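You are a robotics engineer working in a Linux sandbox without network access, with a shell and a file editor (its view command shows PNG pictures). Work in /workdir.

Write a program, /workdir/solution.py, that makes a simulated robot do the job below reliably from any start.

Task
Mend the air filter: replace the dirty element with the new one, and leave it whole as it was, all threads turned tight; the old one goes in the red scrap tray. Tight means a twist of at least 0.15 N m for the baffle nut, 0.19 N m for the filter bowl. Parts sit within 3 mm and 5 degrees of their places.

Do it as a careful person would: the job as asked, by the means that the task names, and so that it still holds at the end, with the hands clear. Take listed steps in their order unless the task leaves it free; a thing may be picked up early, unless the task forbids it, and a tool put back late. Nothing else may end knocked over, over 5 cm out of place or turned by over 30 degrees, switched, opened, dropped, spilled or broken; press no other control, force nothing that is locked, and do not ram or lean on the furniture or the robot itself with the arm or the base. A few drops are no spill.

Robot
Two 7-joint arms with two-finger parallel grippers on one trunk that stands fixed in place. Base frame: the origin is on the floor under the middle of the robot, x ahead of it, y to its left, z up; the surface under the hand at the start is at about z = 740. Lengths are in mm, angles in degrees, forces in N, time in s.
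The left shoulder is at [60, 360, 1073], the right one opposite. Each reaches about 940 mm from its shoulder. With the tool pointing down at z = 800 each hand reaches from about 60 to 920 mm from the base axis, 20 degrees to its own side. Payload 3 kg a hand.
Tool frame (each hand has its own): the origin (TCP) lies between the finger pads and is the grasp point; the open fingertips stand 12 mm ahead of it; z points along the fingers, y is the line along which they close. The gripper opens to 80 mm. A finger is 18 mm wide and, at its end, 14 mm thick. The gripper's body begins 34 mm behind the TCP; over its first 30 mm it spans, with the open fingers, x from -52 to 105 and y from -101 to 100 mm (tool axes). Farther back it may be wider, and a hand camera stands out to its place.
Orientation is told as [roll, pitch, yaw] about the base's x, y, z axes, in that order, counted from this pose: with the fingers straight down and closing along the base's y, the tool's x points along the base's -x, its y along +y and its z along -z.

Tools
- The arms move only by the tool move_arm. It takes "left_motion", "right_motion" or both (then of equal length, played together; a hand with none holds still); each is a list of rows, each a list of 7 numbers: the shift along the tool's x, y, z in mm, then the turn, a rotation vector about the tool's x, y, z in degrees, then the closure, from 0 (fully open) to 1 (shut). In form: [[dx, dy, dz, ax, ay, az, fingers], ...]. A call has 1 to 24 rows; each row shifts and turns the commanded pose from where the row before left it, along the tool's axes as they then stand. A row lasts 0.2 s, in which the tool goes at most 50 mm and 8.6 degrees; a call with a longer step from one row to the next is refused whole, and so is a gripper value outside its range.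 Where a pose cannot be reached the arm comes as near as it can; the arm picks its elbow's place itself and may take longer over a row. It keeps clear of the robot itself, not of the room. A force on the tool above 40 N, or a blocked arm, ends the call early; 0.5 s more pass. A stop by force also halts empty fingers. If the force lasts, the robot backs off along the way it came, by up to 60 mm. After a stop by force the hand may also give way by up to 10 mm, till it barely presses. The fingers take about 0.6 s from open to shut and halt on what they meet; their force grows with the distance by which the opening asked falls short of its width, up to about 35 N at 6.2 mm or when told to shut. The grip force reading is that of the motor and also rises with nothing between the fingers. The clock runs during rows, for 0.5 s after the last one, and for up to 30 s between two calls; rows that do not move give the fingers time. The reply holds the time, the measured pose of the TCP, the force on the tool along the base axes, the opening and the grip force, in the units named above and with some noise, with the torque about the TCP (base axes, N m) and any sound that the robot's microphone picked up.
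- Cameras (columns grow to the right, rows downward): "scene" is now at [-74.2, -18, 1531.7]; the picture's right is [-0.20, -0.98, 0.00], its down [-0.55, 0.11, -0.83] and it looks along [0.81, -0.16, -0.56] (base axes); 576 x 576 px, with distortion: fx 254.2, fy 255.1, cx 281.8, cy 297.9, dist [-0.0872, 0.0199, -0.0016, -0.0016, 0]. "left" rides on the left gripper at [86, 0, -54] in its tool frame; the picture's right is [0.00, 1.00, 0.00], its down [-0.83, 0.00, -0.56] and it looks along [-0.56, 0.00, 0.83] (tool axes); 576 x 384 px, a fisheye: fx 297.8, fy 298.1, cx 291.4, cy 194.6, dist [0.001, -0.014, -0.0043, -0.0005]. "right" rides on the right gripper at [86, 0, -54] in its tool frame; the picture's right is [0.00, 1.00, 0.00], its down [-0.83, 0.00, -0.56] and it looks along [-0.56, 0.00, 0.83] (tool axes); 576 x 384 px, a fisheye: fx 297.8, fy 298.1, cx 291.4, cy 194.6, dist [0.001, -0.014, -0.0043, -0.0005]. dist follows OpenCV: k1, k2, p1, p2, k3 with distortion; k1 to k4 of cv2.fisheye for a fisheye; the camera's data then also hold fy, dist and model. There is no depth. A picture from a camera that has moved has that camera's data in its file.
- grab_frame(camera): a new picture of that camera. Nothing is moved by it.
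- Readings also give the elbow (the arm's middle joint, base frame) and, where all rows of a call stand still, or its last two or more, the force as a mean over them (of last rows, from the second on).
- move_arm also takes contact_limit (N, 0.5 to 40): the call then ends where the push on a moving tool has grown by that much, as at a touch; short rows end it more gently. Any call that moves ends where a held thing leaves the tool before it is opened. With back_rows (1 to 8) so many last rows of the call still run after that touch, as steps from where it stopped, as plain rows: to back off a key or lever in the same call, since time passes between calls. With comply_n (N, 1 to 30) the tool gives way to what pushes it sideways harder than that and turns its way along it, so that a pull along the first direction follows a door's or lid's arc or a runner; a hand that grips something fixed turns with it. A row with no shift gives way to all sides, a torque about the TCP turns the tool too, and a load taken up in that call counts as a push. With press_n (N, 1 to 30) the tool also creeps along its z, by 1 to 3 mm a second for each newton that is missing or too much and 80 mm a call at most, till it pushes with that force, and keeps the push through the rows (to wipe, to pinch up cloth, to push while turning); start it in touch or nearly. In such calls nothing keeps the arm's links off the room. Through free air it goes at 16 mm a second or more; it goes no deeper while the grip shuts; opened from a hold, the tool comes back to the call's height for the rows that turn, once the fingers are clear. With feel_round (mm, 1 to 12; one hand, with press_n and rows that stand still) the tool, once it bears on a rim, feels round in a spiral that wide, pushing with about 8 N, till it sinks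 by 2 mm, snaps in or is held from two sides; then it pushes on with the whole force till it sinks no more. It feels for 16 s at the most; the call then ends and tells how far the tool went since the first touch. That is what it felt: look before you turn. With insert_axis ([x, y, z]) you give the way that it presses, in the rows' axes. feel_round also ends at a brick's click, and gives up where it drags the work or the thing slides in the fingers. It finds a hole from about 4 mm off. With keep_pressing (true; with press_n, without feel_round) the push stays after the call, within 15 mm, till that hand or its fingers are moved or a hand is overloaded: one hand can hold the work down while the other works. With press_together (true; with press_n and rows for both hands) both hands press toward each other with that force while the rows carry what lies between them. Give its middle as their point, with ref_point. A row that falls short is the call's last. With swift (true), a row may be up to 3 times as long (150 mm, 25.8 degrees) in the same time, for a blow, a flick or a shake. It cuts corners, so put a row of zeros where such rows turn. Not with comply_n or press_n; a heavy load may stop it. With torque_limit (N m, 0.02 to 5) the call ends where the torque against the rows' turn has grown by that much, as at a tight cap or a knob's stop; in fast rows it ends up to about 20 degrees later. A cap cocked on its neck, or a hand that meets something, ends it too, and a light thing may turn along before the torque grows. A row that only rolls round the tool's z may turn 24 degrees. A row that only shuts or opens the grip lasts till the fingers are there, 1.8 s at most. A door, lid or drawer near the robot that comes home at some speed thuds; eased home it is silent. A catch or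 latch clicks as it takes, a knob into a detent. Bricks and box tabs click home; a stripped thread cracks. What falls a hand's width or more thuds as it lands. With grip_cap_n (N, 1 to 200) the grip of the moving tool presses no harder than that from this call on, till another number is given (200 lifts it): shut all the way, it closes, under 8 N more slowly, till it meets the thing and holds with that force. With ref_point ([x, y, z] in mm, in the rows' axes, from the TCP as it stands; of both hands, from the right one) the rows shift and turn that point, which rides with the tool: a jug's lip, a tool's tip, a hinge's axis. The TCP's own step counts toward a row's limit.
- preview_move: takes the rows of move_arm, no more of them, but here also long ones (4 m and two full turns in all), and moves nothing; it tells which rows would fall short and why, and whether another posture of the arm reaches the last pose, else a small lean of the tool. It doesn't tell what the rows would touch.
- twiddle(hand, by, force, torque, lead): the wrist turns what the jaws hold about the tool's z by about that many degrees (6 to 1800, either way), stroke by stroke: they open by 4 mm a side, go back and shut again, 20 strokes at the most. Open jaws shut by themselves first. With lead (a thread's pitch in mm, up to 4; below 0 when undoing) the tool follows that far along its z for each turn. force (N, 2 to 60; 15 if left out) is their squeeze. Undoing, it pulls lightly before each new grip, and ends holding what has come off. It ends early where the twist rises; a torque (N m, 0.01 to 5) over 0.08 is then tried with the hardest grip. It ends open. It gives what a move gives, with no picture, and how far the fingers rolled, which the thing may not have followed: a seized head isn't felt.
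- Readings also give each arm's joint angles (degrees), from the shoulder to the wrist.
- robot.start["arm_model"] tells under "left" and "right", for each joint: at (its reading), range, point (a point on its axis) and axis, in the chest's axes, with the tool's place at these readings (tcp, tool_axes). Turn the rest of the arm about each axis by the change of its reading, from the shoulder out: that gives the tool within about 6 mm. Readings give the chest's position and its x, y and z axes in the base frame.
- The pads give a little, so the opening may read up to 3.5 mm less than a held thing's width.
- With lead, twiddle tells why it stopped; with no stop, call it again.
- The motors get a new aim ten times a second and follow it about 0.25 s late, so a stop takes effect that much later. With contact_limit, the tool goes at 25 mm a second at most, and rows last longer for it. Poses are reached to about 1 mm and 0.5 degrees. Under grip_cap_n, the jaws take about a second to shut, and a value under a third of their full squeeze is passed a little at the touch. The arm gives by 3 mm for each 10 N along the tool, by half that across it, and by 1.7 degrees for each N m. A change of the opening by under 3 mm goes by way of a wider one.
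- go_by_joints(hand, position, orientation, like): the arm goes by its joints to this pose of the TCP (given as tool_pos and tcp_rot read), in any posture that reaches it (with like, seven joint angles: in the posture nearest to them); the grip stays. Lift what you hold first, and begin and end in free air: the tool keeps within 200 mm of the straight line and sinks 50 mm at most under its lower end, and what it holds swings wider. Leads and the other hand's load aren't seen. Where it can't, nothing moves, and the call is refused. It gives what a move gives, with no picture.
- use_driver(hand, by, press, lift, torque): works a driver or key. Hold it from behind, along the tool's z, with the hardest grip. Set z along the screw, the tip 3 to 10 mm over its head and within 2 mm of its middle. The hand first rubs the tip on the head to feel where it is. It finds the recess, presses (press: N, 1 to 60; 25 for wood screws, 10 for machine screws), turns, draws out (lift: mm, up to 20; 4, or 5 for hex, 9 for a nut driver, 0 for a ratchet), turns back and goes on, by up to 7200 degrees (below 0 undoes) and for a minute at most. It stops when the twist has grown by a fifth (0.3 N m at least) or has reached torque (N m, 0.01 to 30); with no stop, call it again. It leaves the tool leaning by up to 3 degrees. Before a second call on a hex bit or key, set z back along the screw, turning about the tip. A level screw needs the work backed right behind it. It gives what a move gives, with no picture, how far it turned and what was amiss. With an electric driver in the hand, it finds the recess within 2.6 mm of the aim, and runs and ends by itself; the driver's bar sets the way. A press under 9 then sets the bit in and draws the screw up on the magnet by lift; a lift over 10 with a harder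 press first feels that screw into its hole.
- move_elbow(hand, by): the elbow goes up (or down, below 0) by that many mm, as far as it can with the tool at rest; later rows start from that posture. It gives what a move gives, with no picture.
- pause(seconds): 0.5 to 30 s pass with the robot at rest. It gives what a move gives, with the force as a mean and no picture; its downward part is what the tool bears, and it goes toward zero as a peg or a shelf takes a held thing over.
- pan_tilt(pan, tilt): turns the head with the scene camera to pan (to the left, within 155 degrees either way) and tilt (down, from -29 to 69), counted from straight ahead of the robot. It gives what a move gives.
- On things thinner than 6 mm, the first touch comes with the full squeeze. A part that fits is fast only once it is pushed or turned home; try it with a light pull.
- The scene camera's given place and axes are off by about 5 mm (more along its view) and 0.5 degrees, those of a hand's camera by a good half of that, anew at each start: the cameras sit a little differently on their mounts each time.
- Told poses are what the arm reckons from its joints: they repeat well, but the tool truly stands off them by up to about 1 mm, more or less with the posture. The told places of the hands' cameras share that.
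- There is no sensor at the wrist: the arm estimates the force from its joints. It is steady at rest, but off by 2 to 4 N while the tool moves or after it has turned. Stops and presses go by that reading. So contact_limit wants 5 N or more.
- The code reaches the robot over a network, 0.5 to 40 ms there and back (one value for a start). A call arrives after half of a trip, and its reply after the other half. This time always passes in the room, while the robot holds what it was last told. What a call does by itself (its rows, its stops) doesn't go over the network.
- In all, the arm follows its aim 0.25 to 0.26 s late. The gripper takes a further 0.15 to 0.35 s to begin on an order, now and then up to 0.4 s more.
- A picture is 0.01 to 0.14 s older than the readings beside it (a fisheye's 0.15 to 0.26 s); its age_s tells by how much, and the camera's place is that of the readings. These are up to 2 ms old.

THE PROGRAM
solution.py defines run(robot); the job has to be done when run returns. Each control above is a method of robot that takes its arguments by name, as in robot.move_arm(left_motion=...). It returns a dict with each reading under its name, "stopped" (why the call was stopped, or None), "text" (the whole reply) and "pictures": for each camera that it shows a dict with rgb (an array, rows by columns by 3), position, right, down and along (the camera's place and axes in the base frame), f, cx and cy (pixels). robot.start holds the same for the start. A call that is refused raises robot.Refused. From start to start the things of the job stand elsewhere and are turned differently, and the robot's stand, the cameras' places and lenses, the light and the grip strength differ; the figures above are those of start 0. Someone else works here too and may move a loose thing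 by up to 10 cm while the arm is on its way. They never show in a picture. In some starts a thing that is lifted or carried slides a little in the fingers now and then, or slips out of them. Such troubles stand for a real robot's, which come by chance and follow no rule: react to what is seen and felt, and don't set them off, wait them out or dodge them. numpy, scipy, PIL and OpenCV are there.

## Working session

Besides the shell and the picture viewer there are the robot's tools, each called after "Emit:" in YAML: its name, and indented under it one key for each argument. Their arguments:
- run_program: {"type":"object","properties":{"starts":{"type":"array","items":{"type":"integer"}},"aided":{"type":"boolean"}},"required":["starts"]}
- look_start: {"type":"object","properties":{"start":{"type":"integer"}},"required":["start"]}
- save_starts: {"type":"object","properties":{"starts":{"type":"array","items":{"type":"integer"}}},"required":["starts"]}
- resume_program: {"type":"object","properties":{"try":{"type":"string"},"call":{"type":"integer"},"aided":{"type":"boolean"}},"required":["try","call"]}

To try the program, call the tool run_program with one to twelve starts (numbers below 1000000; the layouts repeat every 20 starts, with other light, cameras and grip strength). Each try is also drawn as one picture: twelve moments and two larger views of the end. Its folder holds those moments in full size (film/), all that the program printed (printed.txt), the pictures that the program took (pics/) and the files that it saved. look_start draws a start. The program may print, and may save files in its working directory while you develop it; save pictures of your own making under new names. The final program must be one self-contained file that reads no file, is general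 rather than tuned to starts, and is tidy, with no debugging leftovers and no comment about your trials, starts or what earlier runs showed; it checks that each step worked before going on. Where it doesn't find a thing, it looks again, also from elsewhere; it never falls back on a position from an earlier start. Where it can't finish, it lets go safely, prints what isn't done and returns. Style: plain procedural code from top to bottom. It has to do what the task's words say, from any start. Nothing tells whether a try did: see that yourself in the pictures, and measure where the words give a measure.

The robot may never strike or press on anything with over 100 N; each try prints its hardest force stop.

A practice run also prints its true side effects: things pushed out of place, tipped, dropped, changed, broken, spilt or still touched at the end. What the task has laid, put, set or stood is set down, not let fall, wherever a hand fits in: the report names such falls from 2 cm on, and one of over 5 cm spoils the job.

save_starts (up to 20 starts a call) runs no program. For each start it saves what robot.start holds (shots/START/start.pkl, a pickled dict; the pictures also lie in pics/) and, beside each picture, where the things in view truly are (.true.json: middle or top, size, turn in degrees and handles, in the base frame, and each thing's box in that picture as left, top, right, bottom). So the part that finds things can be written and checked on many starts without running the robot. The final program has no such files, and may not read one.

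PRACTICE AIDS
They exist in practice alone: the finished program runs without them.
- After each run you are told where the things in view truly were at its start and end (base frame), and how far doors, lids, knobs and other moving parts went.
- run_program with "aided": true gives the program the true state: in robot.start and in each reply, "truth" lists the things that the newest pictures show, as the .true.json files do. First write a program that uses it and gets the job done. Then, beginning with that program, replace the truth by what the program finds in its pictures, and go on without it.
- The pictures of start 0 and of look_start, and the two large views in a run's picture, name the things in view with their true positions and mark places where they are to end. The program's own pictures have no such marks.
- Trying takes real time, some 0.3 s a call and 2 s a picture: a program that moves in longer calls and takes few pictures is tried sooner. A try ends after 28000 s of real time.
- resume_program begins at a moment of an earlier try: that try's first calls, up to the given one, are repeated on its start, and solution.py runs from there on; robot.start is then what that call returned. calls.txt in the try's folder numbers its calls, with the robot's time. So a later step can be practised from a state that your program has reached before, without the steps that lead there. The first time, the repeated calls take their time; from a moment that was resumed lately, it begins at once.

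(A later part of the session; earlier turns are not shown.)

```bash
cd /workdir; cat parts/d_job.py; cat parts/chaos.py; cat build.sh
```

```text
# ---------------------------------------------------------------- finding things

def find_filter(job, pics):
    """Find the filter roughly in these pictures, adding views from above while they don't show it."""
    for xy in ([550, 0], [550, 150], [550, -150], [400, 0]):
        job.plate = spot_plate(pics) if len(pics) > 2 else None
        if job.plate is not None:
            return
        pics = pics + [look_from_above(job, np.array(xy))]
    raise RuntimeError("the filter is nowhere to be seen")


def calibrate(job):
    """Measure the filter's plate and how the hand's camera sits, from views all round the plate."""
    for _ in range(3):
        xy = within_reach(job.hand, job.plate)
        pics = [look_from_above(job, xy)]
        for yaw in (0, -90, -180):
            travel(job, xy, TRAVEL_HEIGHT + 15, yaw * SIDE[job.hand])
            pics.append(look(job))
        fit = fit_plate(pics, job.plate)
        if fit is not None:
            job.plate, job.mounts[job.hand] = fit[:3], fit[3:]
            job.views += pics
            return
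        find_filter(job, pics)
    raise RuntimeError("the filter's plate can't be measured")


def hover_over_filter(job, z):
    """Go over the filter and measure anew where its axis stands. True if nothing stopped the hand."""
    for _ in range(3):
        if not travel(job, job.plate, z):
            return False
        fit = fit_plate([look(job)], job.plate)
        if fit is None:
            find_filter(job, [])
            continue
        moved, job.plate = gap(fit, job.plate), fit[:3]
        if moved < 3:
            return True
    raise RuntimeError("the filter's plate can't be measured")


def tilts_of(job, name):
    return PARTS[name].tilts if name in job.fallen and name != TRAY else [0]


def search(job, name):
    """Look for a thing from above: first where it was last, then all round the filter. True if it is found."""
    stands = list(job.plate[:2] + LOOKOUTS)
    if name in job.places:
        stands.insert(0, job.places[name][:2] - [20, 0])
    for xy in stands:
        if job.opening > 0:
            use_hand(job, xy)
        xy = within_reach(job.hand, xy - [0, 45 * SIDE[job.hand]])
        pics = [look_from_above(job, xy + [0, aside * SIDE[job.hand]]) for aside in (0, 90)]
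        job.views += pics
        place = seen_in_both(*pics, name, job.plate, tilts_of(job, name))
        if place is not None:
            job.places[name] = place
            return True
    return False


def find(job, name):
    """Look for a thing, and if need be look again in case it has toppled."""
    for _ in range(2):
        if search(job, name):
            return
        job.fallen.add(name)
    raise RuntimeError(f"the {name} is nowhere to be seen")


def is_in_tray(job, name):
    find(job, TRAY)
    return any(shows_in_tray(pic, name, job.places[TRAY]) for pic in job.views[-2:])


def seat_of(job, name):
    return upright(job.plate, PARTS[name].seat)


def grip_height(name, place):
    """The TCP's height for holding the part as it stands or lies at this place."""
    return BENCH + PARTS[name].width / 2 + 2 if place[3] else place[2] + PARTS[name].grip


def carry_height(name):
    return PARTS[name].carry + PARTS[name].grip


def crowding(job, name, place, yaw):
    """How near the hand, holding the part at this place, comes to the other things; 0 if they are well clear."""
    posts = [(job.plate[:2], 25, BENCH + 145), (job.plate[:2], 55, BENCH + 55)]
    posts += [(job.plate[:2] + spin(job.plate[2]) @ corner, 35, PLATE_TOP) for corner in CORNERS * (PLATE_HALF - 28)]
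    posts += [(job.places[TRAY][:2], 75, BENCH + TRAY_HEIGHT)]
    posts += [(job.plate[:2] + [LEAFLET_BEHIND, y], 0, np.inf) for y in np.linspace(-LEAFLET_HALF, LEAFLET_HALF, 9)]
    posts += [(job.plate[:2] + [x, side * BASKETS_ASIDE], 0, BENCH + 70)
              for x in range(-120, 121, 30) for side in SIDE.values()]
    posts += [(at[:2], PARTS[other].width / 2, at[2] + PARTS[other].height)
              for other, at in job.places.items() if other not in (name, TRAY)]
    cost = 0
    for xy, radius, top in posts:
        local = (xy - place[:2]) @ spin(yaw)
        for ahead, length, width, underside in HAND_BOXES:
            if top + 8 > grip_height(name, place) + underside:
                room = (np.abs(local - [ahead, 0]) - [length, width]).max() - radius
                cost += max(0, 25 - room) ** 2
    return cost


def free_yaw(job, name, place):
    """The yaw that suits the part and leaves the hand most room, unlike those at which it was blocked there."""
    yaws = SIDE[job.hand] * np.arange(-120, 51, 10)
    if place[3]:
        yaws = SIDE[job.hand] * ((SIDE[job.hand] * place[4] + np.array([90, 270])) % 360 - 270)
    blocked = [yaw for at, yaw in job.blocked if gap(at, place) < 15]
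    return min(yaws, key=lambda yaw: crowding(job, name, place, yaw) + 3 * abs(yaw)
               + 1e5 * sum(abs(yaw - other) < 40 for other in blocked))


def free_spot(job, name, room=155):
    """A bare place in front of the filter that both hands reach, away from the other things and their ways to it."""
    others = [at[:2] + share * (job.plate[:2] - at[:2])
              for other, at in job.places.items() if other != name for share in (0, 0.5, 1)]
    spots = [xy for xy in job.plate[:2] + grid(-260, -139, -180, 181, 20).reshape(-1, 2)
             if all(reaches(hand, xy) for hand in SIDE)]
    spots.sort(key=lambda xy: 0.2 * gap(xy, job.plate) - min(room, *(gap(xy, at) for at in others)))
    for xy in spots:
        if any(is_bare(pic, xy) for pic in job.views):
            return upright(xy, BENCH)
    raise RuntimeError(f"there is no room on the bench for the {name}")


# ---------------------------------------------------------------- threads

def close_on(job, name, turns_out, way, squeeze=200):
    """Come down on a part in the filter, so many turns off its seat, and grip it. False if it isn't there."""
    part = PARTS[name]
    for _ in range(2):
        if hover_over_filter(job, TRAVEL_HEIGHT):
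            if part.turns:
                roll_to(job, stroke_start(job, way))
            glide(job, job.plate, part.seat + part.height + 26)
            feel_down(job, job.plate, part.seat + part.grip + part.pitch * turns_out)
            set_fingers(job, 0, squeeze)
        if holds(job, name):
            return True
        let_go(job, name)
    return False


def regrip(job, name, turns_out, way, squeeze=200):
    """Let go of a part in the filter, roll the wrist back for a stroke this way and grip it again."""
    part = PARTS[name]
    set_fingers(job, part.width + 16)
    roll_to(job, stroke_start(job, way))
    glide(job, job.plate, part.seat + part.grip + part.pitch * turns_out)
    set_fingers(job, 0, squeeze)
    if not holds(job, name):
        let_go(job, name)
        if not close_on(job, name, turns_out, way, squeeze):
            raise RuntimeError(f"the {name} can't be gripped")


def turn_part(job, name, angle, step=23.5, **options):
    """Turn the gripped part along its thread, leaning on it a little to steady the loose filter."""
    push = np.array([0, 0, 1.5, 0, 0, 0])
    play(job, [push, *twist_steps(angle, PARTS[name].pitch, step), -push], **options)


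def comes_free(job):
    """Pull lightly at the gripped part."""
    return play(job, [[0, 0, -2, 0, 0, 0]] * 4, contact_limit=8)


def unscrew(job, name):
    """Undo the gripped part stroke by stroke, to just short of its thread's end."""
    total = PARTS[name].turns * 360 - 25
    strokes = int(total / STROKE) + 1
    for stroke in range(1, strokes + 1):
        turn_part(job, name, -total / strokes)
        regrip(job, name, total / 360 * stroke / strokes, -1)


def draw_off(job, name):
    """Turn the gripped part back little by little under a light pull, until it rises off its thread."""
    part = PARTS[name]
    for _ in range(20):
        z = reading(job, "tool_pos")[2]
        play(job, [[0, 0, -3, 0, 0, 0], STILL, STILL, STILL])
        for _ in range(6):
            if reading(job, "tool_pos")[2] < z + 1.5:
                play(job, [*twist_steps(-15, part.pitch), STILL, STILL])
        if reading(job, "tool_pos")[2] > z + 1.5 and comes_free(job) or not holds(job, name):
            return
        regrip(job, name, part.turns - 0.3, -1)
    raise RuntimeError(f"the {name} doesn't come off")


def nudge(job, name):
    """Turn the gripped part on a little and let go. The twist that it bore is what the arm loses by that."""
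    play(job, twist_steps(PARTS[name].nudge))
    torque = reading(job, "wrist_torque")[2]
    set_fingers(job, PARTS[name].width + 12)
    job.now = job.robot.pause(seconds=0.5)
    return torque - reading(job, "wrist_torque")[2]


def tighten(job, name):
    """Nudge the part on until it is tight in the mean of eight noisy readings, or twice far tighter than that."""
    part, twists = PARTS[name], []
    for margin in (0.03, 0.015, 0):
        regrip(job, name, 0, 1)
        for _ in range(int(STROKE / part.nudge)):
            twists = np.r_[twists[-7:], nudge(job, name)]
            if len(twists) == 8 and twists.mean() > part.tight + margin or np.sum(twists > part.tight + 0.27) > 1:
                print(f"The {name} is tight, at about {twists[-4:].mean():.2f} N m.")
                return
            set_fingers(job, 0)
    raise RuntimeError(f"the {name} doesn't get tight")


def start_thread(job, name):
    """Set the held part on its thread and turn it in a little. True if it then resists a light pull."""
    for _ in range(3):
        if not (roll_to(job, stroke_start(job, 1) - 60) and seek_seat(job, name)):
            return False
        axis = np.r_[job.plate[:2] - reading(job, "tool_pos")[:2], 0] @ tool_axes(*tool_angles(job))
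        turn_part(job, name, 150, step=8, ref_point=axis.tolist())
        if not comes_free(job):
            return holds(job, name)
    return False


def screw_on(job, name):
    """Start the held part on its thread, run it down and tighten it. False if the thread doesn't take."""
    part = PARTS[name]
    if not start_thread(job, name):
        return False
    job.screwed.add(name)
    left = part.turns * 360 - 150
    strokes = int((left - 15) / STROKE) + 1
    angle = (left - 15) / strokes
    for stroke in range(strokes):
        regrip(job, name, (left - stroke * angle) / 360, 1, part.squeeze)
        turn_part(job, name, angle)
    tighten(job, name)
    return True


# ---------------------------------------------------------------- taking and putting

def grip_in_filter(job, name):
    """Grip a part that sits in the filter, and unscrew it if need be. False if it isn't there."""
    if not close_on(job, name, 0 if name in job.screwed else PARTS[name].turns, -1):
        return False
    if name in job.screwed:
        unscrew(job, name)
        job.screwed.remove(name)
    if PARTS[name].turns:
        draw_off(job, name)
    return True


def grip_on_bench(job, name):
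    """Grip a free part, after a look from afar and, if it stands, one from close by. True if it is held."""
    part, place = PARTS[name], job.places[name]
    yaw = free_yaw(job, name, place)
    if not travel(job, place, max(TRAVEL_HEIGHT, place[2] + part.height + 130), yaw):
        return False
    far = look(job)
    seen = next((at for at in sightings(far, name, place[2], tilts_of(job, name)) if gap(at, place) < 12), None)
    if seen is not None and not (name == NEW and place[3]):
        glide(job, place, place[2] + part.height + 45)
        seen = seen_in_both(far, look(job), name, job.plate, tilts_of(job, name))
    if seen is None or gap(seen, place) > 15:
        return False
    job.places[name] = seen
    yaw = free_yaw(job, name, seen) if seen[3] else yaw
    glide(job, seen, seen[2] + part.height + 35, yaw)
    if not feel_down(job, seen, grip_height(name, seen)):
        job.blocked.append((seen, yaw))
        if not seen[3] or reading(job, "tool_pos")[2] > grip_height(name, seen) + 12:
            return False
    set_fingers(job, 0)
    return holds(job, name)


def let_go(job, name):
    set_fingers(job, PARTS[name].width + 26)
    glide(job, reading(job, "tool_pos"), TRAVEL_HEIGHT, step=25)


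def set_down(job, name, place, yaw):
    """Carry the held part to this place and lower it until it rests there. False if it doesn't get there."""
    z = grip_height(name, place)
    if not (travel(job, place, carry_height(name), yaw) and glide(job, place, z + 45)):
        return False
    feel_down(job, place, z - 6)
    if not holds(job, name) or reading(job, "tool_pos")[2] > z + SLIDE:
        return False
    let_go(job, name)
    job.places[name] = place
    return True


def put_in_tray(job, name):
    """Stand the held part in the middle of the red tray, wherever that is by now. True if it is seen there."""
    for _ in range(3):
        tray = job.places[TRAY]
        if not (reaches(job.hand, tray) and travel(job, tray, carry_height(name))):
            return False
        for seen in sightings(look(job), TRAY, BENCH):
            if gap(seen, tray) < 25:
                job.places[TRAY], place = seen, upright(seen, TRAY_FLOOR)
                return set_down(job, name, place, free_yaw(job, name, place)) and is_in_tray(job, name)
        find(job, TRAY)
    return False


def seek_seat(job, name):
    """Lower the held part onto the filter, feeling round where it catches. True if it bears on its seat or thread."""
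    part = PARTS[name]
    z = part.seat + part.grip + part.pitch * part.turns
    touched = not feel_down(job, job.plate, z - 8)
    for slack in (1.5, 2.5, SLIDE, SLIDE):
        if holds(job, name) and reading(job, "tool_pos")[2] > z + slack:
            play(job, [STILL, STILL], press_n=8, feel_round=4)
            touched = not feel_down(job, reading(job, "tool_pos"), z - 8)
    return touched and holds(job, name) and reading(job, "tool_pos")[2] < z + slack


def put_in_filter(job, name):
    """Fit the held part into the filter and let go of it. False if it doesn't go in."""
    part = PARTS[name]
    if not (hover_over_filter(job, carry_height(name)) and holds(job, name)):
        return False
    if not (screw_on if part.turns else seek_seat)(job, name):
        return False
    let_go(job, name)
    job.places[name] = seat_of(job, name)
    return True


def put_on_bench(job, name):
    spot = free_spot(job, name)
    return set_down(job, name, spot, free_yaw(job, name, spot))


def lift(job, name):
    return glide(job, reading(job, "tool_pos"), carry_height(name), step=15) and holds(job, name)


def stand_up(job, name):
    """Lay the held, toppled part down with its top toward the robot, grip it aslant and tip it onto its foot.

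    The arm that is farther away does the tipping: close to its shoulder, a hand can't lean freely.
    """
    part, (tilt, heading) = PARTS[name], job.places[name][3:]
    spot = free_spot(job, name, room=250) + [0, 0, 0, tilt, 0]
    backwards = np.cos(np.radians(tool_angles(job)[0] - heading)) < 0
    if not set_down(job, name, spot, -180 * SIDE[job.hand] * backwards):
        return
    xy = spot[:2] - [(part.tip_grip - part.height / 2) * np.sin(np.radians(tilt)), 0]
    switch_to(job, max(SIDE, key=lambda hand: gap(spot, shoulder(hand))))
    job.opening = 80
    travel(job, xy, TRAVEL_HEIGHT)
    glide(job, xy, BENCH + 80, lean=-20)
    feel_down(job, xy, grip_height(name, spot) + 1, lean=-20)
    set_fingers(job, 0)
    if holds(job, name) and glide(job, xy, BENCH + part.tip_grip + 30, step=15):
        roll_to(job, -155 * SIDE[job.hand])
        glide(job, xy, BENCH + part.tip_grip + 30, lean=part.tip_lean)
    if holds(job, name):
        feel_down(job, xy, BENCH + 10, lean=tool_angles(job)[1])
    set_fingers(job, 80)
    glide(job, xy, TRAVEL_HEIGHT, lean=tool_angles(job)[1], step=15)
    straighten_arm(job)


def bring(job, name, put):
    """Take the part from wherever it is and put it away, starting over when it has moved, slipped or jammed."""
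    for _ in range(12):
        place = job.places[name]
        goal = {put_in_filter: job.plate, put_in_tray: job.places[TRAY], put_on_bench: place}[put]
        use_hand(job, place, goal)
        job.opening = min(80, PARTS[name].width + 30)
        if job.hand not in job.mounts:
            calibrate(job)
        if not (grip_in_filter if place[2] > PLATE_TOP else grip_on_bench)(job, name):
            let_go(job, name)
            find(job, name)
            continue
        if lift(job, name) and job.places[name][3]:
            stand_up(job, name)
        elif holds(job, name) and reaches(job.hand, goal) and put(job, name):
            return
        if holds(job, name) and lift(job, name) and put_on_bench(job, name):
            continue
        if holds(job, name):
            raise RuntimeError(f"the {name} can't be set down")
        print(f"Looking where the {name} has got to.")
        let_go(job, name)
        job.fallen.add(name)
        job.places[name] = upright(reading(job, "tool_pos"), BENCH)
        if put is put_in_tray and is_in_tray(job, name):
            return
        if gap(job.places[name], job.plate) < 10 or not search(job, name):
            job.places[name] = seat_of(job, name)
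    raise RuntimeError(f"the {name} keeps getting away")


# ---------------------------------------------------------------- the job

def survey(job):
    """Find the filter, the new element and the red tray."""
    pics = {camera: develop(pic) for camera, pic in job.now["pictures"].items()}
    job.views += pics.values()
    stand_aside(job)
    job.hand = "left"
    find_filter(job, job.views)
    for name in (BOWL, NUT, DIRTY):
        job.places[name] = seat_of(job, name)
    for name in (NEW, TRAY):
        for hand in SIDE:
            for place in sightings(pics[hand], name, BENCH):
                if can_stand(job.plate, place):
                    job.places[name] = place
        find(job, name)


def check_tray(job):
    """Fetch the dirty element back if it is no longer in the red tray."""
    if not is_in_tray(job, DIRTY):
        job.fallen.add(DIRTY)
        find(job, DIRTY)
        bring(job, DIRTY, put_in_tray)


def give_up(job):
    """Lower whatever is held, onto the bare bench if it is being carried and there is room, and let go."""
    if job.opening == 0 and reading(job, "grip_width") > 3:
        z = reading(job, "tool_pos")[2]
        with suppress(RuntimeError):
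            if z > carry_height(NUT) - 5:
                travel(job, free_spot(job, None), z)
        feel_down(job, reading(job, "tool_pos"), BENCH + 14)
    set_fingers(job, reading(job, "grip_width") + 26)


def run(robot):
    job = SimpleNamespace(robot=robot, now=robot.start, hand="right", opening=80, plate=None,
                          places={}, screwed={BOWL, NUT}, fallen=set(), mounts={}, views=[], blocked=[])
    steps = [("find the things", survey),
             ("take off the filter bowl", bring, BOWL, put_on_bench),
             ("take off the baffle nut", bring, NUT, put_on_bench),
             ("put the dirty element in the red tray", bring, DIRTY, put_in_tray),
             ("fit the new element", bring, NEW, put_in_filter),
             ("screw the baffle nut tight", bring, NUT, put_in_filter),
             ("screw the filter bowl tight", bring, BOWL, put_in_filter),
             ("see that the dirty element is still in the red tray", check_tray)]
    try:
        while steps:
            _, action, *arguments = steps[0]
            action(job, *arguments)
            steps.pop(0)
        print("The air filter is mended.")
    except (RuntimeError, robot.Refused) as reason:
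        print(f"Stopped: {reason}. Not done: {'; '.join(step[0] for step in steps)}.")
        give_up(job)
    stand_aside(job)
def _test(robot):
    rng = np.random.default_rng(int(abs(robot.start['left_tool_pos'][0] * 10)))
    G = globals(); tr, br = travel, bring; st = dict(name=None)
    def bring2(job, name, put):
        st['name'] = name if rng.random() < 0.75 else None
        br(job, name, put)
    def travel2(job, xy, z, yaw=0):
        name = st['name']
        if name and holds(job, name):
            here = reading(job, 'tool_pos')[:2]; p = job.plate[:2]; d = rng.uniform(20, 100)
            out = gap(here, p) < 10
            if out or gap(xy, p) < 10:
                u = (np.array(xy[:2]) if out else here) - p; u /= np.linalg.norm(u)
                tr(job, p + u * (d + (-15 if out else 15)), z, yaw)
                st['name'] = None; job.opening = PARTS[name].width + 10
                glide(job, xy, z, step=20); set_fingers(job, 0); play(job, [STILL] * 5)
                t = _D['T'][name]; print('DROP', _D['n'], name[:3], int(d), (np.array(t['centre']) - [*p, 740]).astype(int), 't', t['tilt'])
                return False
        return tr(job, xy, z, yaw)
    G.update(bring=bring2, travel=travel2, tighten=lambda job, name: None, print=lambda *a, **k: str(a[0]).startswith('Looking') or __import__('builtins').print(*a, **k))
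    _run(robot)
#!/bin/bash
# build.sh [dev [testfile]]
cd /workdir; cat parts/[a-d]_*.py > solution.py; cp solution.py clean.py
if [ "$1" = dev ]; then cat parts/dev.py >> solution.py; [ -n "$2" ] && cat $2 >> solution.py; fi
python -m py_compile solution.py
```

```bash
cd /workdir; cat parts/dev.py; cat lg.sh; cat mkresume.py; cat ed.py; ls runs | tail -12; ls runs/049_* | head -30
```

```text
# ======== practice-only logging ========
import sys, pickle, traceback
np.set_printoptions(suppress=True)
_D = dict(n=0, watch=None, f=None, T={})
def _tru(r):
    t = r.get('truth') or []
    if isinstance(t, dict): t = t.get('things', t)
    return {x['name']: x for x in t if 'centre' in x}
def _log(*a):
    if _D['f'] is None: _D['f'] = open('log.txt', 'w')
    print(*a, file=_D['f'], flush=True)
class _Spy:
    def __init__(s, robot): s._r = robot; s.start = robot.start; s.Refused = robot.Refused
    def __getattr__(s, k):
        def call(**kw):
            names, job, name = [], None, None
            f = sys._getframe(1)
            while f is not None and f.f_code.co_name not in ('run', '_test'):
                if f.f_code.co_name not in ('play', '<listcomp>', 'bring'): names.append(f.f_code.co_name)
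                job = f.f_locals.get('job', job); name = f.f_locals.get('name', name); f = f.f_back
            if job is not None and (k == 'grab_frame' or 'set_fingers' in names or 'lift' in names or 'feel_down' in names):
                pickle.dump({a: b for a, b in vars(job).items() if a not in ('robot', 'now', 'views')}, open(f"job_{_D['n']:03d}.pkl", 'wb'))
            r = getattr(s._r, k)(**kw); _D['n'] += 1
            T = _tru(r)
            for n, x in T.items():
                o = _D['T'].get(n)
                if o and 'shirt' not in n and (n != name or job.opening > 0 and 'set_fingers' not in names) and np.linalg.norm(np.subtract(o['centre'], x['centre'])) > 3: _log('   MOVED', n, o['centre'], x['centre'])
            _D['T'].update(T)
            if k == 'grab_frame':
                pickle.dump({'pic': r['pictures'][kw['camera']], 'truth': T, 'cam': kw['camera'], 'mount': job and job.mounts.get(job.hand), 'name': name, 'tcp': job and reading(job, 'tool_pos')},
                            open(f"snap_{_D['n']:03d}_{names[1] if len(names) > 1 else ''}_{(name or '')[:3]}.pkl", 'wb'))
                _log(_D['n'], 'pic', '<'.join(names), job and job.plate is not None and job.plate.round(1), job and job.places.get(name, np.zeros(0)).round(1))
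            elif job is not None and k != 'pause':
                h = job.hand
                extra = [l[:_D.get('cut', 70)] for l in r['text'].split('\n') if not l.startswith(('left_', 'right_', 'chest', 'head', 'clock', 'truth', 'stops so')) and 'joints allow' not in l]
                x = T.get(name); hd = T.get('filter head')
                _log(_D['n'], r['clock'], h[0], '<'.join(names[:3]), r[h + '_tool_pos'], r[h + '_tcp_rot'], 'F', r[h + '_wrist_force'], 'Tz', r[h + '_wrist_torque'][2], 'w', r[h + '_grip_width'], 'j7', r[h + '_joint angles'][6], 'j3', int(r[h + '_joint angles'][2]),
                     x and (name[:3], *[int(a) for a in x['centre']], int(x['yaw']), x['tilt']) or '', hd and (*[int(a) for a in hd['centre'][:2]], int(hd['yaw'])) or '', extra or '')
            return r
        return call
_run = run
def run(robot):
    try: (globals().get('_test') or _run)(_Spy(robot))
    except Exception as e:
        open('trace.txt', 'w').write(traceback.format_exc()); raise SystemExit('CRASH ' + repr(e)[:200])
#!/bin/bash
# lg.sh RUN FROM TO [width]
awk -v a=$2 -v b=$3 '{ if ($1+0>0) n=$1; if (n>=a && n<=b) print }' runs/$1*/log.txt | sed -e 's/, /,/g; s/stopped in row/STOP/; s/ (\(left\|right\) hand)//; s/the force on the tool changed by as muc[h]*/touch/; s/glide<//; s/grip_in_filter/gif/; s/put_in_filter/pif/; s/grip_on_bench/gob/; s/hover_over_filter/hover/; s/look_from_above/lfa/; s/set_fingers/fing/' | cut -c1-${4:-190}
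# mkresume.py RUN CALL STEP [body-file]: harness that goes on from the job state saved at or before that call
import sys,glob,base64,subprocess
run,call,step=sys.argv[1],int(sys.argv[2]),int(sys.argv[3])
f=min(glob.glob(f'runs/{run}*/job_*.pkl'),key=lambda f:abs(int(f[-7:-4])-call))
body=open(sys.argv[4]).read() if len(sys.argv)>4 else f'''
    for name, put in [(BOWL, put_on_bench), (NUT, put_on_bench), (DIRTY, put_in_tray), (NEW, put_in_filter), (NUT, put_in_filter), (BOWL, put_in_filter)][{step}:]:
        bring(job, name, put)
    stand_aside(job)
'''
open('parts/test.py','w').write(f'''def _test(robot):
    import base64
    job = SimpleNamespace(robot=robot, now=robot.start, views=[], **pickle.loads(base64.b64decode({base64.b64encode(open(f,'rb').read())})))
    job.fallen = getattr(job, 'fallen', set()); job.places = {{k: np.r_[v, 0, 0][:5] for k, v in job.places.items()}}
    job.views.append(develop(robot._r.grab_frame(camera='scene')['pictures']['scene']))
{body}''')
print(f); subprocess.run('./build.sh dev parts/test.py',shell=True)
def sub(f,a,b):
    s=open(f).read(); assert s.count(a)==1,(f,a,s.count(a)); open(f,'w').write(s.replace(a,b))
def between(f,a,b,new):
    s=open(f).read(); i=s.index(a); j=s.index(b,i) if b else len(s); open(f,'w').write(s[:i]+new+s[j:])
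H,V,M,J='parts/a_head.py','parts/b_vision.py','parts/c_motion.py','parts/d_job.py'
048_start28
048_start31
048_start36
048_start38
049_start21
049_start22
049_start23
049_start26
049_start28
049_start31
049_start36
049_start38
runs/049_start21:
calls.txt
film
film.png
job_003.pkl
job_006.pkl
job_010.pkl
job_013.pkl
job_016.pkl
job_019.pkl
job_023.pkl
job_027.pkl
job_031.pkl
job_034.pkl
job_035.pkl
job_036.pkl
job_038.pkl
job_041.pkl
job_043.pkl
job_046.pkl
job_048.pkl
job_051.pkl
job_056.pkl
job_059.pkl
job_061.pkl
job_065.pkl
job_068.pkl
job_072.pkl
job_075.pkl
job_078.pkl
```

```bash
cd /workdir; for s in 23 36 38; do echo == $s; cat runs/049_start$s/printed.txt | cut -c1-150; done; ./lg.sh 049_start36 133 200 170 | grep -v ' pic ' | head -40
```

```text
== 23
DROP 61 fil 63 [-149  -30   25] t 92
DROP 225 dir 87 [  20 -113   13] t 90
DROP 327 new 48 [-187   33   13] t 90
Stopped: the new element keeps getting away. Not done: fit the new element; screw the baffle nut tight; screw the filter bowl tight; see that the dirt
== 36
DROP 133 dir 53 [ -80 -139   13] t 90
Stopped: the dirty element keeps getting away. Not done: put the dirty element in the red tray; fit the new element; screw the baffle nut tight; screw
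== 38
DROP 61 fil 89 [-97   0  46] t 0
DROP 142 baf 78 [-94 -23   8] t 0
DROP 179 dir 25 [  85 -238   13] t 90
Stopped: the dirty element keeps getting away. Not done: put the dirty element in the red tray; fit the new element; screw the baffle nut tight; screw
133 206.6 r travel2<put_in_tray<bring2 [720.9,-336.0,897.2] [-0.2,0.1,0.0] F [0.4,-0.4,-1.7] Tz 0.02 w 0.0 j7 1.9 j3 -1 ('dir',673,-229,753,-49,90) (753,-90,-90) 
134 207.7 r fing<let_go<bring2 [720.9,-336.0,897.3] [-0.2,0.1,0.0] F [0.3,-0.5,-1.8] Tz 0.02 w 52.1 j7 1.9 j3 -1 ('dir',673,-229,753,-49,90) (753,-90,-90) 
135 208.5 r let_go<bring2 [720.8,-335.5,915.2] [0.3,0.1,0.0] F [0.8,-0.5,-0.4] Tz 0.0 w 52.1 j7 1.5 j3 0 ('dir',673,-229,753,-49,90) (753,-90,-90) 
136 209.8 r travel<travel2 [699.8,-290.6,1028.8] [-0.3,-0.1,-0.1] F [-0.3,-0.3,-2.3] Tz -0.06 w 52.1 j7 6.6 j3 0 ('dir',673,-229,753,-49,90) (753,-90,-90) 
139 212.0 r travel<travel2 [700.4,-379.3,1030.3] [0.3,-0.1,0.1] F [-0.2,0.8,-0.9] Tz -0.04 w 52.1 j7 -2.7 j3 -2 ('dir',673,-229,753,-49,90) (753,-90,-90) 
142 214.4 r travel<travel2 [700.9,-291.3,1030.2] [0.0,-0.1,0.0] F [-1.1,-0.1,-1.9] Tz 0.11 w 52.1 j7 6.2 j3 0 ('dir',673,-229,753,-49,90) (753,-90,-90) 
145 216.6 r travel<travel2 [700.9,-380.0,1030.8] [-0.2,0.0,-0.2] F [-0.9,-1.0,-1.1] Tz -0.08 w 52.1 j7 -2.0 j3 -2 ('dir',673,-229,753,-49,90) (753,-90,-90) 
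148 219.8 r travel<travel2 [673.5,-228.2,914.7] [0.2,0.4,45.0] F [-0.1,-1.0,-0.5] Tz 0.07 w 56.0 j7 -30.0 j3 7 ('dir',673,-229,753,-49,90) (753,-90,-90) 
151 222.2 r gob<bring2 [673.9,-228.3,821.1] [-0.1,-0.1,44.8] F [0.9,-0.2,-0.8] Tz 0.05 w 56.0 j7 -28.7 j3 6 ('dir',673,-229,753,-49,90) (753,-90,-90) 
154 224.2 r gob<bring2 [673.2,-228.5,811.7] [-0.2,-0.1,41.8] F [-0.7,0.4,-0.7] Tz -0.02 w 56.0 j7 -25.9 j3 5 ('dir',673,-229,753,-49,90) (753,-90,-90) 
155 226.5 r feel_down<gob [673.7,-228.9,781.1] [0.5,0.3,41.8] F [1.1,-1.7,-0.6] Tz -0.01 w 56.0 j7 -26.1 j3 5 ('dir',673,-229,753,-49,90) (753,-90,-90) ['STOP 9: touch']
156 227.7 r fing<let_go<bring2 [673.5,-227.6,780.9] [0.7,-0.1,41.9] F [1.0,-0.8,0.7] Tz -0.05 w 52.1 j7 -26.3 j3 5 ('dir',673,-229,753,-49,90) (753,-90,-90) 
157 229.4 r let_go<bring2 [672.4,-226.9,915.0] [-0.5,0.1,41.9] F [1.2,-0.8,-0.9] Tz -0.02 w 52.1 j7 -26.4 j3 7 ('dir',673,-229,753,-49,90) (753,-90,-90) 
158 231.2 r travel<travel2 [653.1,-183.4,1029.2] [0.1,0.2,-0.3] F [0.8,-0.8,0.0] Tz 0.14 w 52.1 j7 17.4 j3 3 ('dir',673,-229,753,-49,90) (753,-90,-90) 
161 233.5 r travel<travel2 [652.3,-273.6,1030.5] [-0.2,-0.3,0.0] F [-0.2,0.1,-0.4] Tz -0.06 w 52.1 j7 8.6 j3 0 ('dir',673,-229,753,-49,90) (753,-90,-90) 
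164 238.0 r roll_to<travel<travel2 [652.8,-273.1,1031.4] [0.4,0.1,-138.0] F [-1.0,0.7,0.9] Tz 0.03 w 56.0 j7 -208.7 j3 29 ('dir',673,-229,753,-49,90) (753,-90,-90) 
165 239.4 r travel<travel2 [673.2,-228.2,914.6] [0.1,-0.2,-138.2] F [0.0,-1.0,0.8] Tz 0.04 w 56.0 j7 -199.0 j3 27 ('dir',673,-229,753,-49,90) (753,-90,-90) 
168 241.7 r gob<bring2 [673.0,-227.0,821.1] [0.0,-0.1,-138.2] F [-0.3,-0.2,-1.4] Tz 0.1 w 56.0 j7 -195.2 j3 23 ('dir',673,-229,753,-49,90) (753,-90,-90) 
171 243.6 r gob<bring2 [673.0,-228.2,811.1] [-0.3,0.1,-139.5] F [-0.4,1.3,-0.9] Tz 0.22 w 56.0 j7 -194.1 j3 22 ('dir',673,-229,753,-49,90) (753,-90,-90) 
172 245.8 r feel_down<gob [673.6,-229.1,781.8] [-0.3,0.0,-139.4] F [-0.4,-1.9,1.2] Tz 0.01 w 56.0 j7 -193.2 j3 21 ('dir',673,-229,753,-49,90) (753,-90,-90) ['STOP 8: touc
173 247.4 r fing<let_go<bring2 [673.6,-229.6,781.9] [-0.3,0.1,-139.4] F [0.8,-1.6,0.7] Tz -0.01 w 52.1 j7 -193.3 j3 21 ('dir',673,-229,753,-49,90) (753,-90,-90) 
174 249.2 r let_go<bring2 [672.8,-228.9,915.3] [0.2,-0.1,-139.4] F [0.9,-1.6,1.0] Tz -0.06 w 52.1 j7 -197.2 j3 28 ('dir',673,-229,753,-49,90) (753,-90,-90) 
175 251.7 r roll_to<travel<travel2 [673.6,-229.0,915.5] [0.0,0.0,-0.8] F [-1.3,-1.2,1.7] Tz -0.14 w 52.1 j7 10.0 j3 -7 ('dir',673,-229,753,-49,90) (753,-90,-90) 
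176 253.0 r travel<travel2 [652.0,-183.5,1029.7] [-0.1,-0.1,0.6] F [0.3,-2.3,0.8] Tz -0.31 w 52.1 j7 14.9 j3 -6 ('dir',673,-229,753,-49,90) (753,-90,-90) 
179 255.3 r travel<travel2 [653.3,-273.6,1030.9] [0.0,-0.1,0.3] F [0.2,-0.4,1.7] Tz -0.17 w 52.1 j7 6.5 j3 -9 ('dir',673,-229,753,-49,90) (753,-90,-90) 
182 258.5 r travel<travel2 [673.6,-228.1,914.8] [-0.2,-0.1,41.9] F [1.8,-2.6,0.3] Tz -0.09 w 56.0 j7 -30.4 j3 -2 ('dir',673,-229,753,-49,90) (753,-90,-90) 
185 260.8 r gob<bring2 [672.6,-228.9,821.3] [0.0,0.2,41.7] F [0.9,-1.8,1.2] Tz -0.21 w 56.0 j7 -30.5 j3 -1 ('dir',673,-229,753,-49,90) (753,-90,-90) 
188 262.7 r gob<bring2 [673.9,-228.5,811.3] [0.0,0.2,41.7] F [0.4,-1.6,0.9] Tz -0.11 w 56.0 j7 -30.5 j3 -1 ('dir',673,-229,753,-49,90) (753,-90,-90) 
189 265.0 r feel_down<gob [673.8,-228.2,781.1] [0.4,-0.3,41.8] F [-1.1,0.7,0.0] Tz -0.05 w 56.0 j7 -31.9 j3 -2 ('dir',673,-229,753,-49,90) (753,-90,-90) ['STOP 9: touch']
190 266.0 r fing<let_go<bring2 [673.6,-229.0,781.4] [0.4,-0.3,41.7] F [0.0,0.4,-0.9] Tz 0.0 w 52.1 j7 -32.0 j3 -2 ('dir',673,-229,753,-49,90) (753,-90,-90) 
191 267.9 r let_go<bring2 [673.0,-228.1,914.9] [0.0,0.0,41.7] F [0.5,-1.2,-1.7] Tz -0.05 w 52.1 j7 -30.5 j3 -2 ('dir',673,-229,753,-49,90) (753,-90,-90) 
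192 269.6 r travel<travel2 [652.5,-183.1,1029.7] [-0.3,0.0,-0.4] F [1.0,-1.4,-1.5] Tz -0.15 w 52.1 j7 16.0 j3 -6 ('dir',673,-229,753,-49,90) (753,-90,-90) 
195 271.9 r travel<travel2 [652.5,-273.8,1029.2] [0.0,0.0,0.0] F [0.2,0.2,0.8] Tz -0.17 w 52.1 j7 6.8 j3 -9 ('dir',673,-229,753,-49,90) (753,-90,-90) 
198 277.0 r roll_to<travel<travel2 [652.9,-274.5,1029.4] [0.0,0.0,-138.6] F [0.8,0.9,-0.8] Tz 0.0 w 56.0 j7 -208.7 j3 27 ('dir',673,-229,753,-49,90) (753,-90,-90) 
199 278.4 r travel<travel2 [673.8,-227.6,915.7] [0.0,-0.1,-138.6] F [-0.1,0.3,1.1] Tz 0.02 w 56.0 j7 -199.3 j3 25 ('dir',673,-229,753,-49,90) (753,-90,-90) 
```

```bash
cd /workdir; for s in 21 22 26 28 31; do echo == $s; cat runs/049_start$s/printed.txt | cut -c1-100; done; echo 23; ./lg.sh 049_start23 327 380 200 | grep  'STOP\|MOVED' | head -4;  echo 38; ./lg.sh 049_start38 179 330 200 | grep  'STOP\|MOVED\|stand_up' | head -24; echo 28;  ./lg.sh 049_start28 567 700 200 | grep  'STOP\|MOVED\|stand_up\|gob' | head -24
```

```text
== 21
DROP 61 fil 32 [-93   2  31] t 106
Stopped: the filter bowl keeps getting away. Not done: take off the filter bowl; take off the baffle
== 22
DROP 61 fil 95 [-115    0   46] t 0
DROP 143 baf 96 [-76  88   8] t 0
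DROP 255 new 90 [ 13 120  13] t 90
DROP 354 baf 76 [-49  57  23] t 0
Stopped: the baffle nut is nowhere to be seen. Not done: screw the baffle nut tight; screw the filte
== 26
DROP 61 fil 90 [-98 -36  46] t 0
DROP 144 baf 26 [-118    6    8] t 180
DROP 283 dir 46 [-102 -154   13] t 90
DROP 404 baf 67 [-193   70   15] t 103
Stopped: the baffle nut keeps getting away. Not done: screw the baffle nut tight; screw the filter b
== 28
DROP 61 fil 73 [-89   0  46] t 0
DROP 143 baf 30 [ -26 -146    8] t 0
DROP 196 dir 20 [   3 -122   13] t 90
DROP 334 baf 90 [-106  -70   15] t 103
DROP 567 fil 40 [-263   -3   25] t 92
Stopped: the filter bowl keeps getting away. Not done: screw the filter bowl tight; see that the dir
== 31
DROP 63 fil 79 [-95 -24  46] t 0
DROP 146 baf 81 [-71  35  15] t 31
Stopped: the baffle nut keeps getting away. Not done: take off the baffle nut; put the dirty element
23
366 504.8 l feel_down<gob [415.1,143.3,790.7] [-0.2,0.0,1.3] F [-1.4,0.4,-0.4] Tz -0.06 w 55.9 j7 41.4 j3 10 ('new',415,143,753,89,90) (603,110,-90) ['STOP 6: touch']
380 521.6 l feel_down<gob [414.9,142.4,788.2] [0.0,0.0,178.5] F [-0.1,1.3,-1.2] Tz 0.23 w 55.9 j7 -164.2 j3 -14 ('new',415,143,753,89,90) (603,110,-90) ['STOP 7: touch']
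38
206 292.8 r travel<travel2 [417.2,-221.5,898.2] [-0.1,0.5,-179.6] F [-5.5,1.8,2.6] Tz 0.18 w 0.0 j7 -171.8 j3 46 ('dir',472,-190,753,-89,90) (653,-90,-90) ['heard: thud','STOP 19: the held thing left 
232 319.3 r feel_down<gob [471.8,-187.7,790.5] [0.3,0.0,1.3] F [-0.5,0.1,-0.4] Tz 0.0 w 56.4 j7 33.2 j3 14 ('dir',472,-188,753,-89,90) (653,-90,-90) ['STOP 6: touch']
249 335.7 r feel_down<gob [473.7,-187.9,790.9] [-0.4,0.0,-179.7] F [0.5,-1.0,0.8] Tz 0.08 w 56.4 j7 -163.4 j3 -5 ('dir',472,-188,753,-89,90) (653,-90,-90) ['STOP 7: touch']
266 352.3 r feel_down<gob [472.6,-187.3,789.8] [0.6,-0.3,1.2] F [1.2,-1.6,-0.5] Tz -0.1 w 56.4 j7 18.2 j3 -2 ('dir',472,-188,753,-89,90) (653,-90,-90) ['STOP 7: touch']
283 369.2 r feel_down<gob [474.3,-189.0,790.6] [-0.3,0.2,-179.6] F [0.8,-0.2,0.0] Tz 0.0 w 56.4 j7 -179.8 j3 -24 ('dir',472,-188,753,-89,90) (653,-90,-90) ['STOP 6: touch']
300 386.0 r feel_down<gob [472.4,-188.5,790.0] [-0.1,-0.3,0.9] F [0.0,0.1,0.1] Tz -0.11 w 56.4 j7 5.4 j3 -18 ('dir',472,-188,753,-89,90) (653,-90,-90) ['STOP 7: touch']
317 402.7 r feel_down<gob [473.1,-187.9,789.6] [-0.1,0.2,-179.7] F [0.3,-0.4,-0.5] Tz -0.2 w 56.4 j7 -116.8 j3 -130 ('dir',472,-188,753,-89,90) (653,-90,-90) ['STOP 7: touch']
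28
620 pic look<gob<bring2 [703.4   9.7   0.3] [440.7   6.  745.   92.  175.3]
651 pic look<gob<bring2 [703.4   9.7   0.3] [441.    6.2 745.   92.  175.3]
682 pic look<gob<bring2 [703.4   9.7   0.3] [440.8   6.  745.   92.  175.2]
```

```bash
cd /workdir; ./lg.sh 049_start28 567 655 180 | grep -v 'fing<' | cut -c1-150 | sed -n '1,60p' | awk 'NR<8 || /pic/ || NR>34 && NR<42'; echo; ./lg.sh 049_start26 404 900 220 | grep  'STOP\|MOVED' | head -8;  echo; grep -h 'above 40\|over 40\|blocked' runs/049_start31/log.txt runs/049_start26/log.txt | cut -c1-260 | head
```

```text
567 839.7 r travel2<hover<pif [703.4,9.8,949.5] [0.1,-0.1,0.0] F [-0.8,2.9,-2.2] Tz -0.04 w 0.0 j7 29.8 j3 0 ('fil',440,6,765,-97,92) (703,10,-90) 
569 842.2 r let_go<bring2 [703.2,9.7,914.9] [0.1,-0.1,0.0] F [0.7,2.9,-0.1] Tz 0.13 w 74.5 j7 29.8 j3 0 ('fil',440,6,765,-97,92) (703,10,-90) 
570 843.4 r travel<travel2 [703.2,9.7,915.0] [0.1,-0.1,0.0] F [0.8,2.9,-0.4] Tz 0.07 w 78.5 j7 29.8 j3 0 ('fil',440,6,765,-97,92) (703,10,-90) 
572 pic look<hover<close_on<gif<bring2 [703.6   9.4   0.1] [703.6   9.4 792.    0.    0. ]
573 845.7 r roll_to<close_on<gif [703.6,10.7,915.3] [-0.1,0.1,-65.8] F [0.3,-1.5,-3.8] Tz 0.22 w 78.5 j7 91.3 j3 -11 ('fil',440,6,765,-97,92) (703,10,
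574 846.4 r close_on<gif [703.1,9.0,911.0] [-0.2,0.0,-65.3] F [0.4,-0.8,-1.8] Tz 0.19 w 78.5 j7 90.7 j3 -10 ('fil',440,6,765,-97,92) (703,10,-90) 
575 848.5 r feel_down<close_on [703.7,9.5,874.4] [-0.2,0.0,-65.3] F [0.9,-0.1,-0.5] Tz 0.1 w 78.5 j7 90.5 j3 -10 ('fil',440,6,765,-97,92) (703,10,-90)
582 pic look<hover<close_on<gif<bring2 [703.4   9.7   0.3] [703.6   9.4 792.    0.    0. ]
594 pic look<lfa<search<find<bring2 [703.4   9.7   0.3] [703.6   9.4 792.    0.    0. ]
597 pic look<lfa<search<find<bring2 [703.4   9.7   0.3] [703.6   9.4 792.    0.    0. ]
601 pic look<lfa<search<find<bring2 [703.4   9.7   0.3] [703.6   9.4 792.    0.    0. ]
604 pic look<lfa<search<find<bring2 [703.4   9.7   0.3] [703.6   9.4 792.    0.    0. ]
608 pic look<lfa<search<find<bring2 [703.4   9.7   0.3] [703.6   9.4 792.    0.    0. ]
611 pic look<lfa<search<find<bring2 [703.4   9.7   0.3] [703.6   9.4 792.    0.    0. ]
614 pic look<lfa<search<find<bring2 [703.4   9.7   0.3] [703.6   9.4 792.    0.    0. ]
617 pic look<lfa<search<find<bring2 [703.4   9.7   0.3] [703.6   9.4 792.    0.    0. ]
618 903.4 r travel<travel2 [440.0,6.8,968.3] [0.0,-0.2,-4.6] F [0.5,2.3,0.0] Tz -0.2 w 80.0 j7 49.5 j3 10 ('fil',440,6,765,-97,92) (703,10,-90) 
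620 pic look<gob<bring2 [703.4   9.7   0.3] [440.7   6.  745.   92.  175.3]
622 907.4 r let_go<bring2 [440.4,6.2,914.5] [0.1,-0.1,-4.5] F [-1.9,2.1,0.0] Tz -0.24 w 74.0 j7 49.6 j3 5 ('fil',440,6,765,-97,92) (703,10,-90) 
623 908.7 r travel<travel2 [420.9,51.3,1030.0] [-0.2,0.1,0.0] F [0.0,2.3,-0.3] Tz -0.32 w 74.0 j7 49.2 j3 8 ('fil',440,6,765,-97,92) (703,10,-90) 
625 pic look<lfa<search<find<bring2 [703.4   9.7   0.3] [440.7   6.  745.   92.  175.3]
626 910.9 r travel<travel2 [421.0,-37.9,1030.2] [0.0,0.1,0.0] F [-2.8,3.2,-0.9] Tz -0.22 w 74.0 j7 41.0 j3 5 ('fil',440,6,765,-97,92) (703,10,-90) 
628 pic look<lfa<search<find<bring2 [703.4   9.7   0.3] [440.7   6.  745.   92.  175.3]
632 pic look<lfa<search<find<bring2 [703.4   9.7   0.3] [440.7   6.  745.   92.  175.3]
635 pic look<lfa<search<find<bring2 [703.4   9.7   0.3] [440.7   6.  745.   92.  175.3]
639 pic look<lfa<search<find<bring2 [703.4   9.7   0.3] [440.7   6.  745.   92.  175.3]
642 pic look<lfa<search<find<bring2 [703.4   9.7   0.3] [440.7   6.  745.   92.  175.3]
645 pic look<lfa<search<find<bring2 [703.4   9.7   0.3] [440.7   6.  745.   92.  175.3]
648 pic look<lfa<search<find<bring2 [703.4   9.7   0.3] [440.7   6.  745.   92.  175.3]
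651 pic look<gob<bring2 [703.4   9.7   0.3] [441.    6.2 745.   92.  175.3]

448 636.0 l feel_down<gob [409.3,130.5,795.5] [-0.3,-0.3,-21.4] F [-0.1,-0.2,-0.3] Tz -0.06 w 56.3 j7 16.3 j3 6 ('baf',409,130,755,-141,103) (603,60,-90) ['STOP 2: touch']
   MOVED filter bowl [408.0,55.0,765.0] [411.0,53.0,765.0]
465 655.5 l feel_down<gob [412.3,128.0,795.4] [-0.1,-0.1,-170.6] F [-0.1,0.6,-0.2] Tz 0.03 w 56.3 j7 -159.2 j3 -27 ('baf',409,130,755,-141,103) (603,60,-90) ['STOP 2: touch']
482 673.9 l feel_down<gob [408.6,129.7,791.8] [-0.1,-0.2,-21.5] F [-0.7,-0.5,0.8] Tz 0.16 w 56.3 j7 -7.9 j3 -22 ('baf',409,130,755,-141,103) (603,60,-90) ['STOP 2: touch']
499 692.3 l feel_down<gob [411.5,128.9,793.8] [0.0,-0.2,-170.2] F [0.6,-1.1,1.3] Tz -0.06 w 56.3 j7 -87.2 j3 -114 ('baf',409,130,755,-141,103) (603,60,-90) ['STOP 2: touch']
518 715.5 l feel_down<gob [408.5,129.8,790.9] [-0.2,0.1,-21.4] F [-0.5,0.4,-0.1] Tz -0.1 w 56.0 j7 24.4 j3 14 ('baf',409,130,755,-141,103) (603,60,-90) ['STOP 2: touch']
535 734.3 l feel_down<gob [411.2,128.3,793.8] [0.2,0.0,-169.8] F [-0.4,-1.3,0.8] Tz -0.01 w 56.0 j7 -150.0 j3 -15 ('baf',409,130,755,-141,103) (603,60,-90) ['STOP 2: touch']
552 755.1 l feel_down<gob [408.4,130.4,790.1] [-0.4,-0.4,-21.4] F [-0.1,1.4,1.0] Tz 0.03 w 56.0 j7 0.1 j3 -10 ('baf',409,130,755,-141,103) (603,60,-90) ['STOP 2: touch']

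470 644.8 r glide<travel<travel2 [418.0, -410.4, 1030.1] [0.2, -0.1, 0.0] F [-1.4, 1.4, -1.2] Tz -0.02 w 79.9 j7 21.1 j3 -48 ('baf', 682, 96, 755, 147, 31)  ['the right forearm leant on something, up to 30 N', 'stopped in row 13 (right hand): the arm was block
515 710.4 r glide<travel<travel2 [437.2, -335.3, 1028.6] [-0.1, 0.0, -0.1] F [-0.7, 0.4, -2.4] Tz 0.06 w 79.9 j7 31.7 j3 -50 ('baf', 682, 96, 755, 147, 31)  ['the right forearm leant on something, up to 38 N', 'stopped in row 12 (right hand): the arm was block
```

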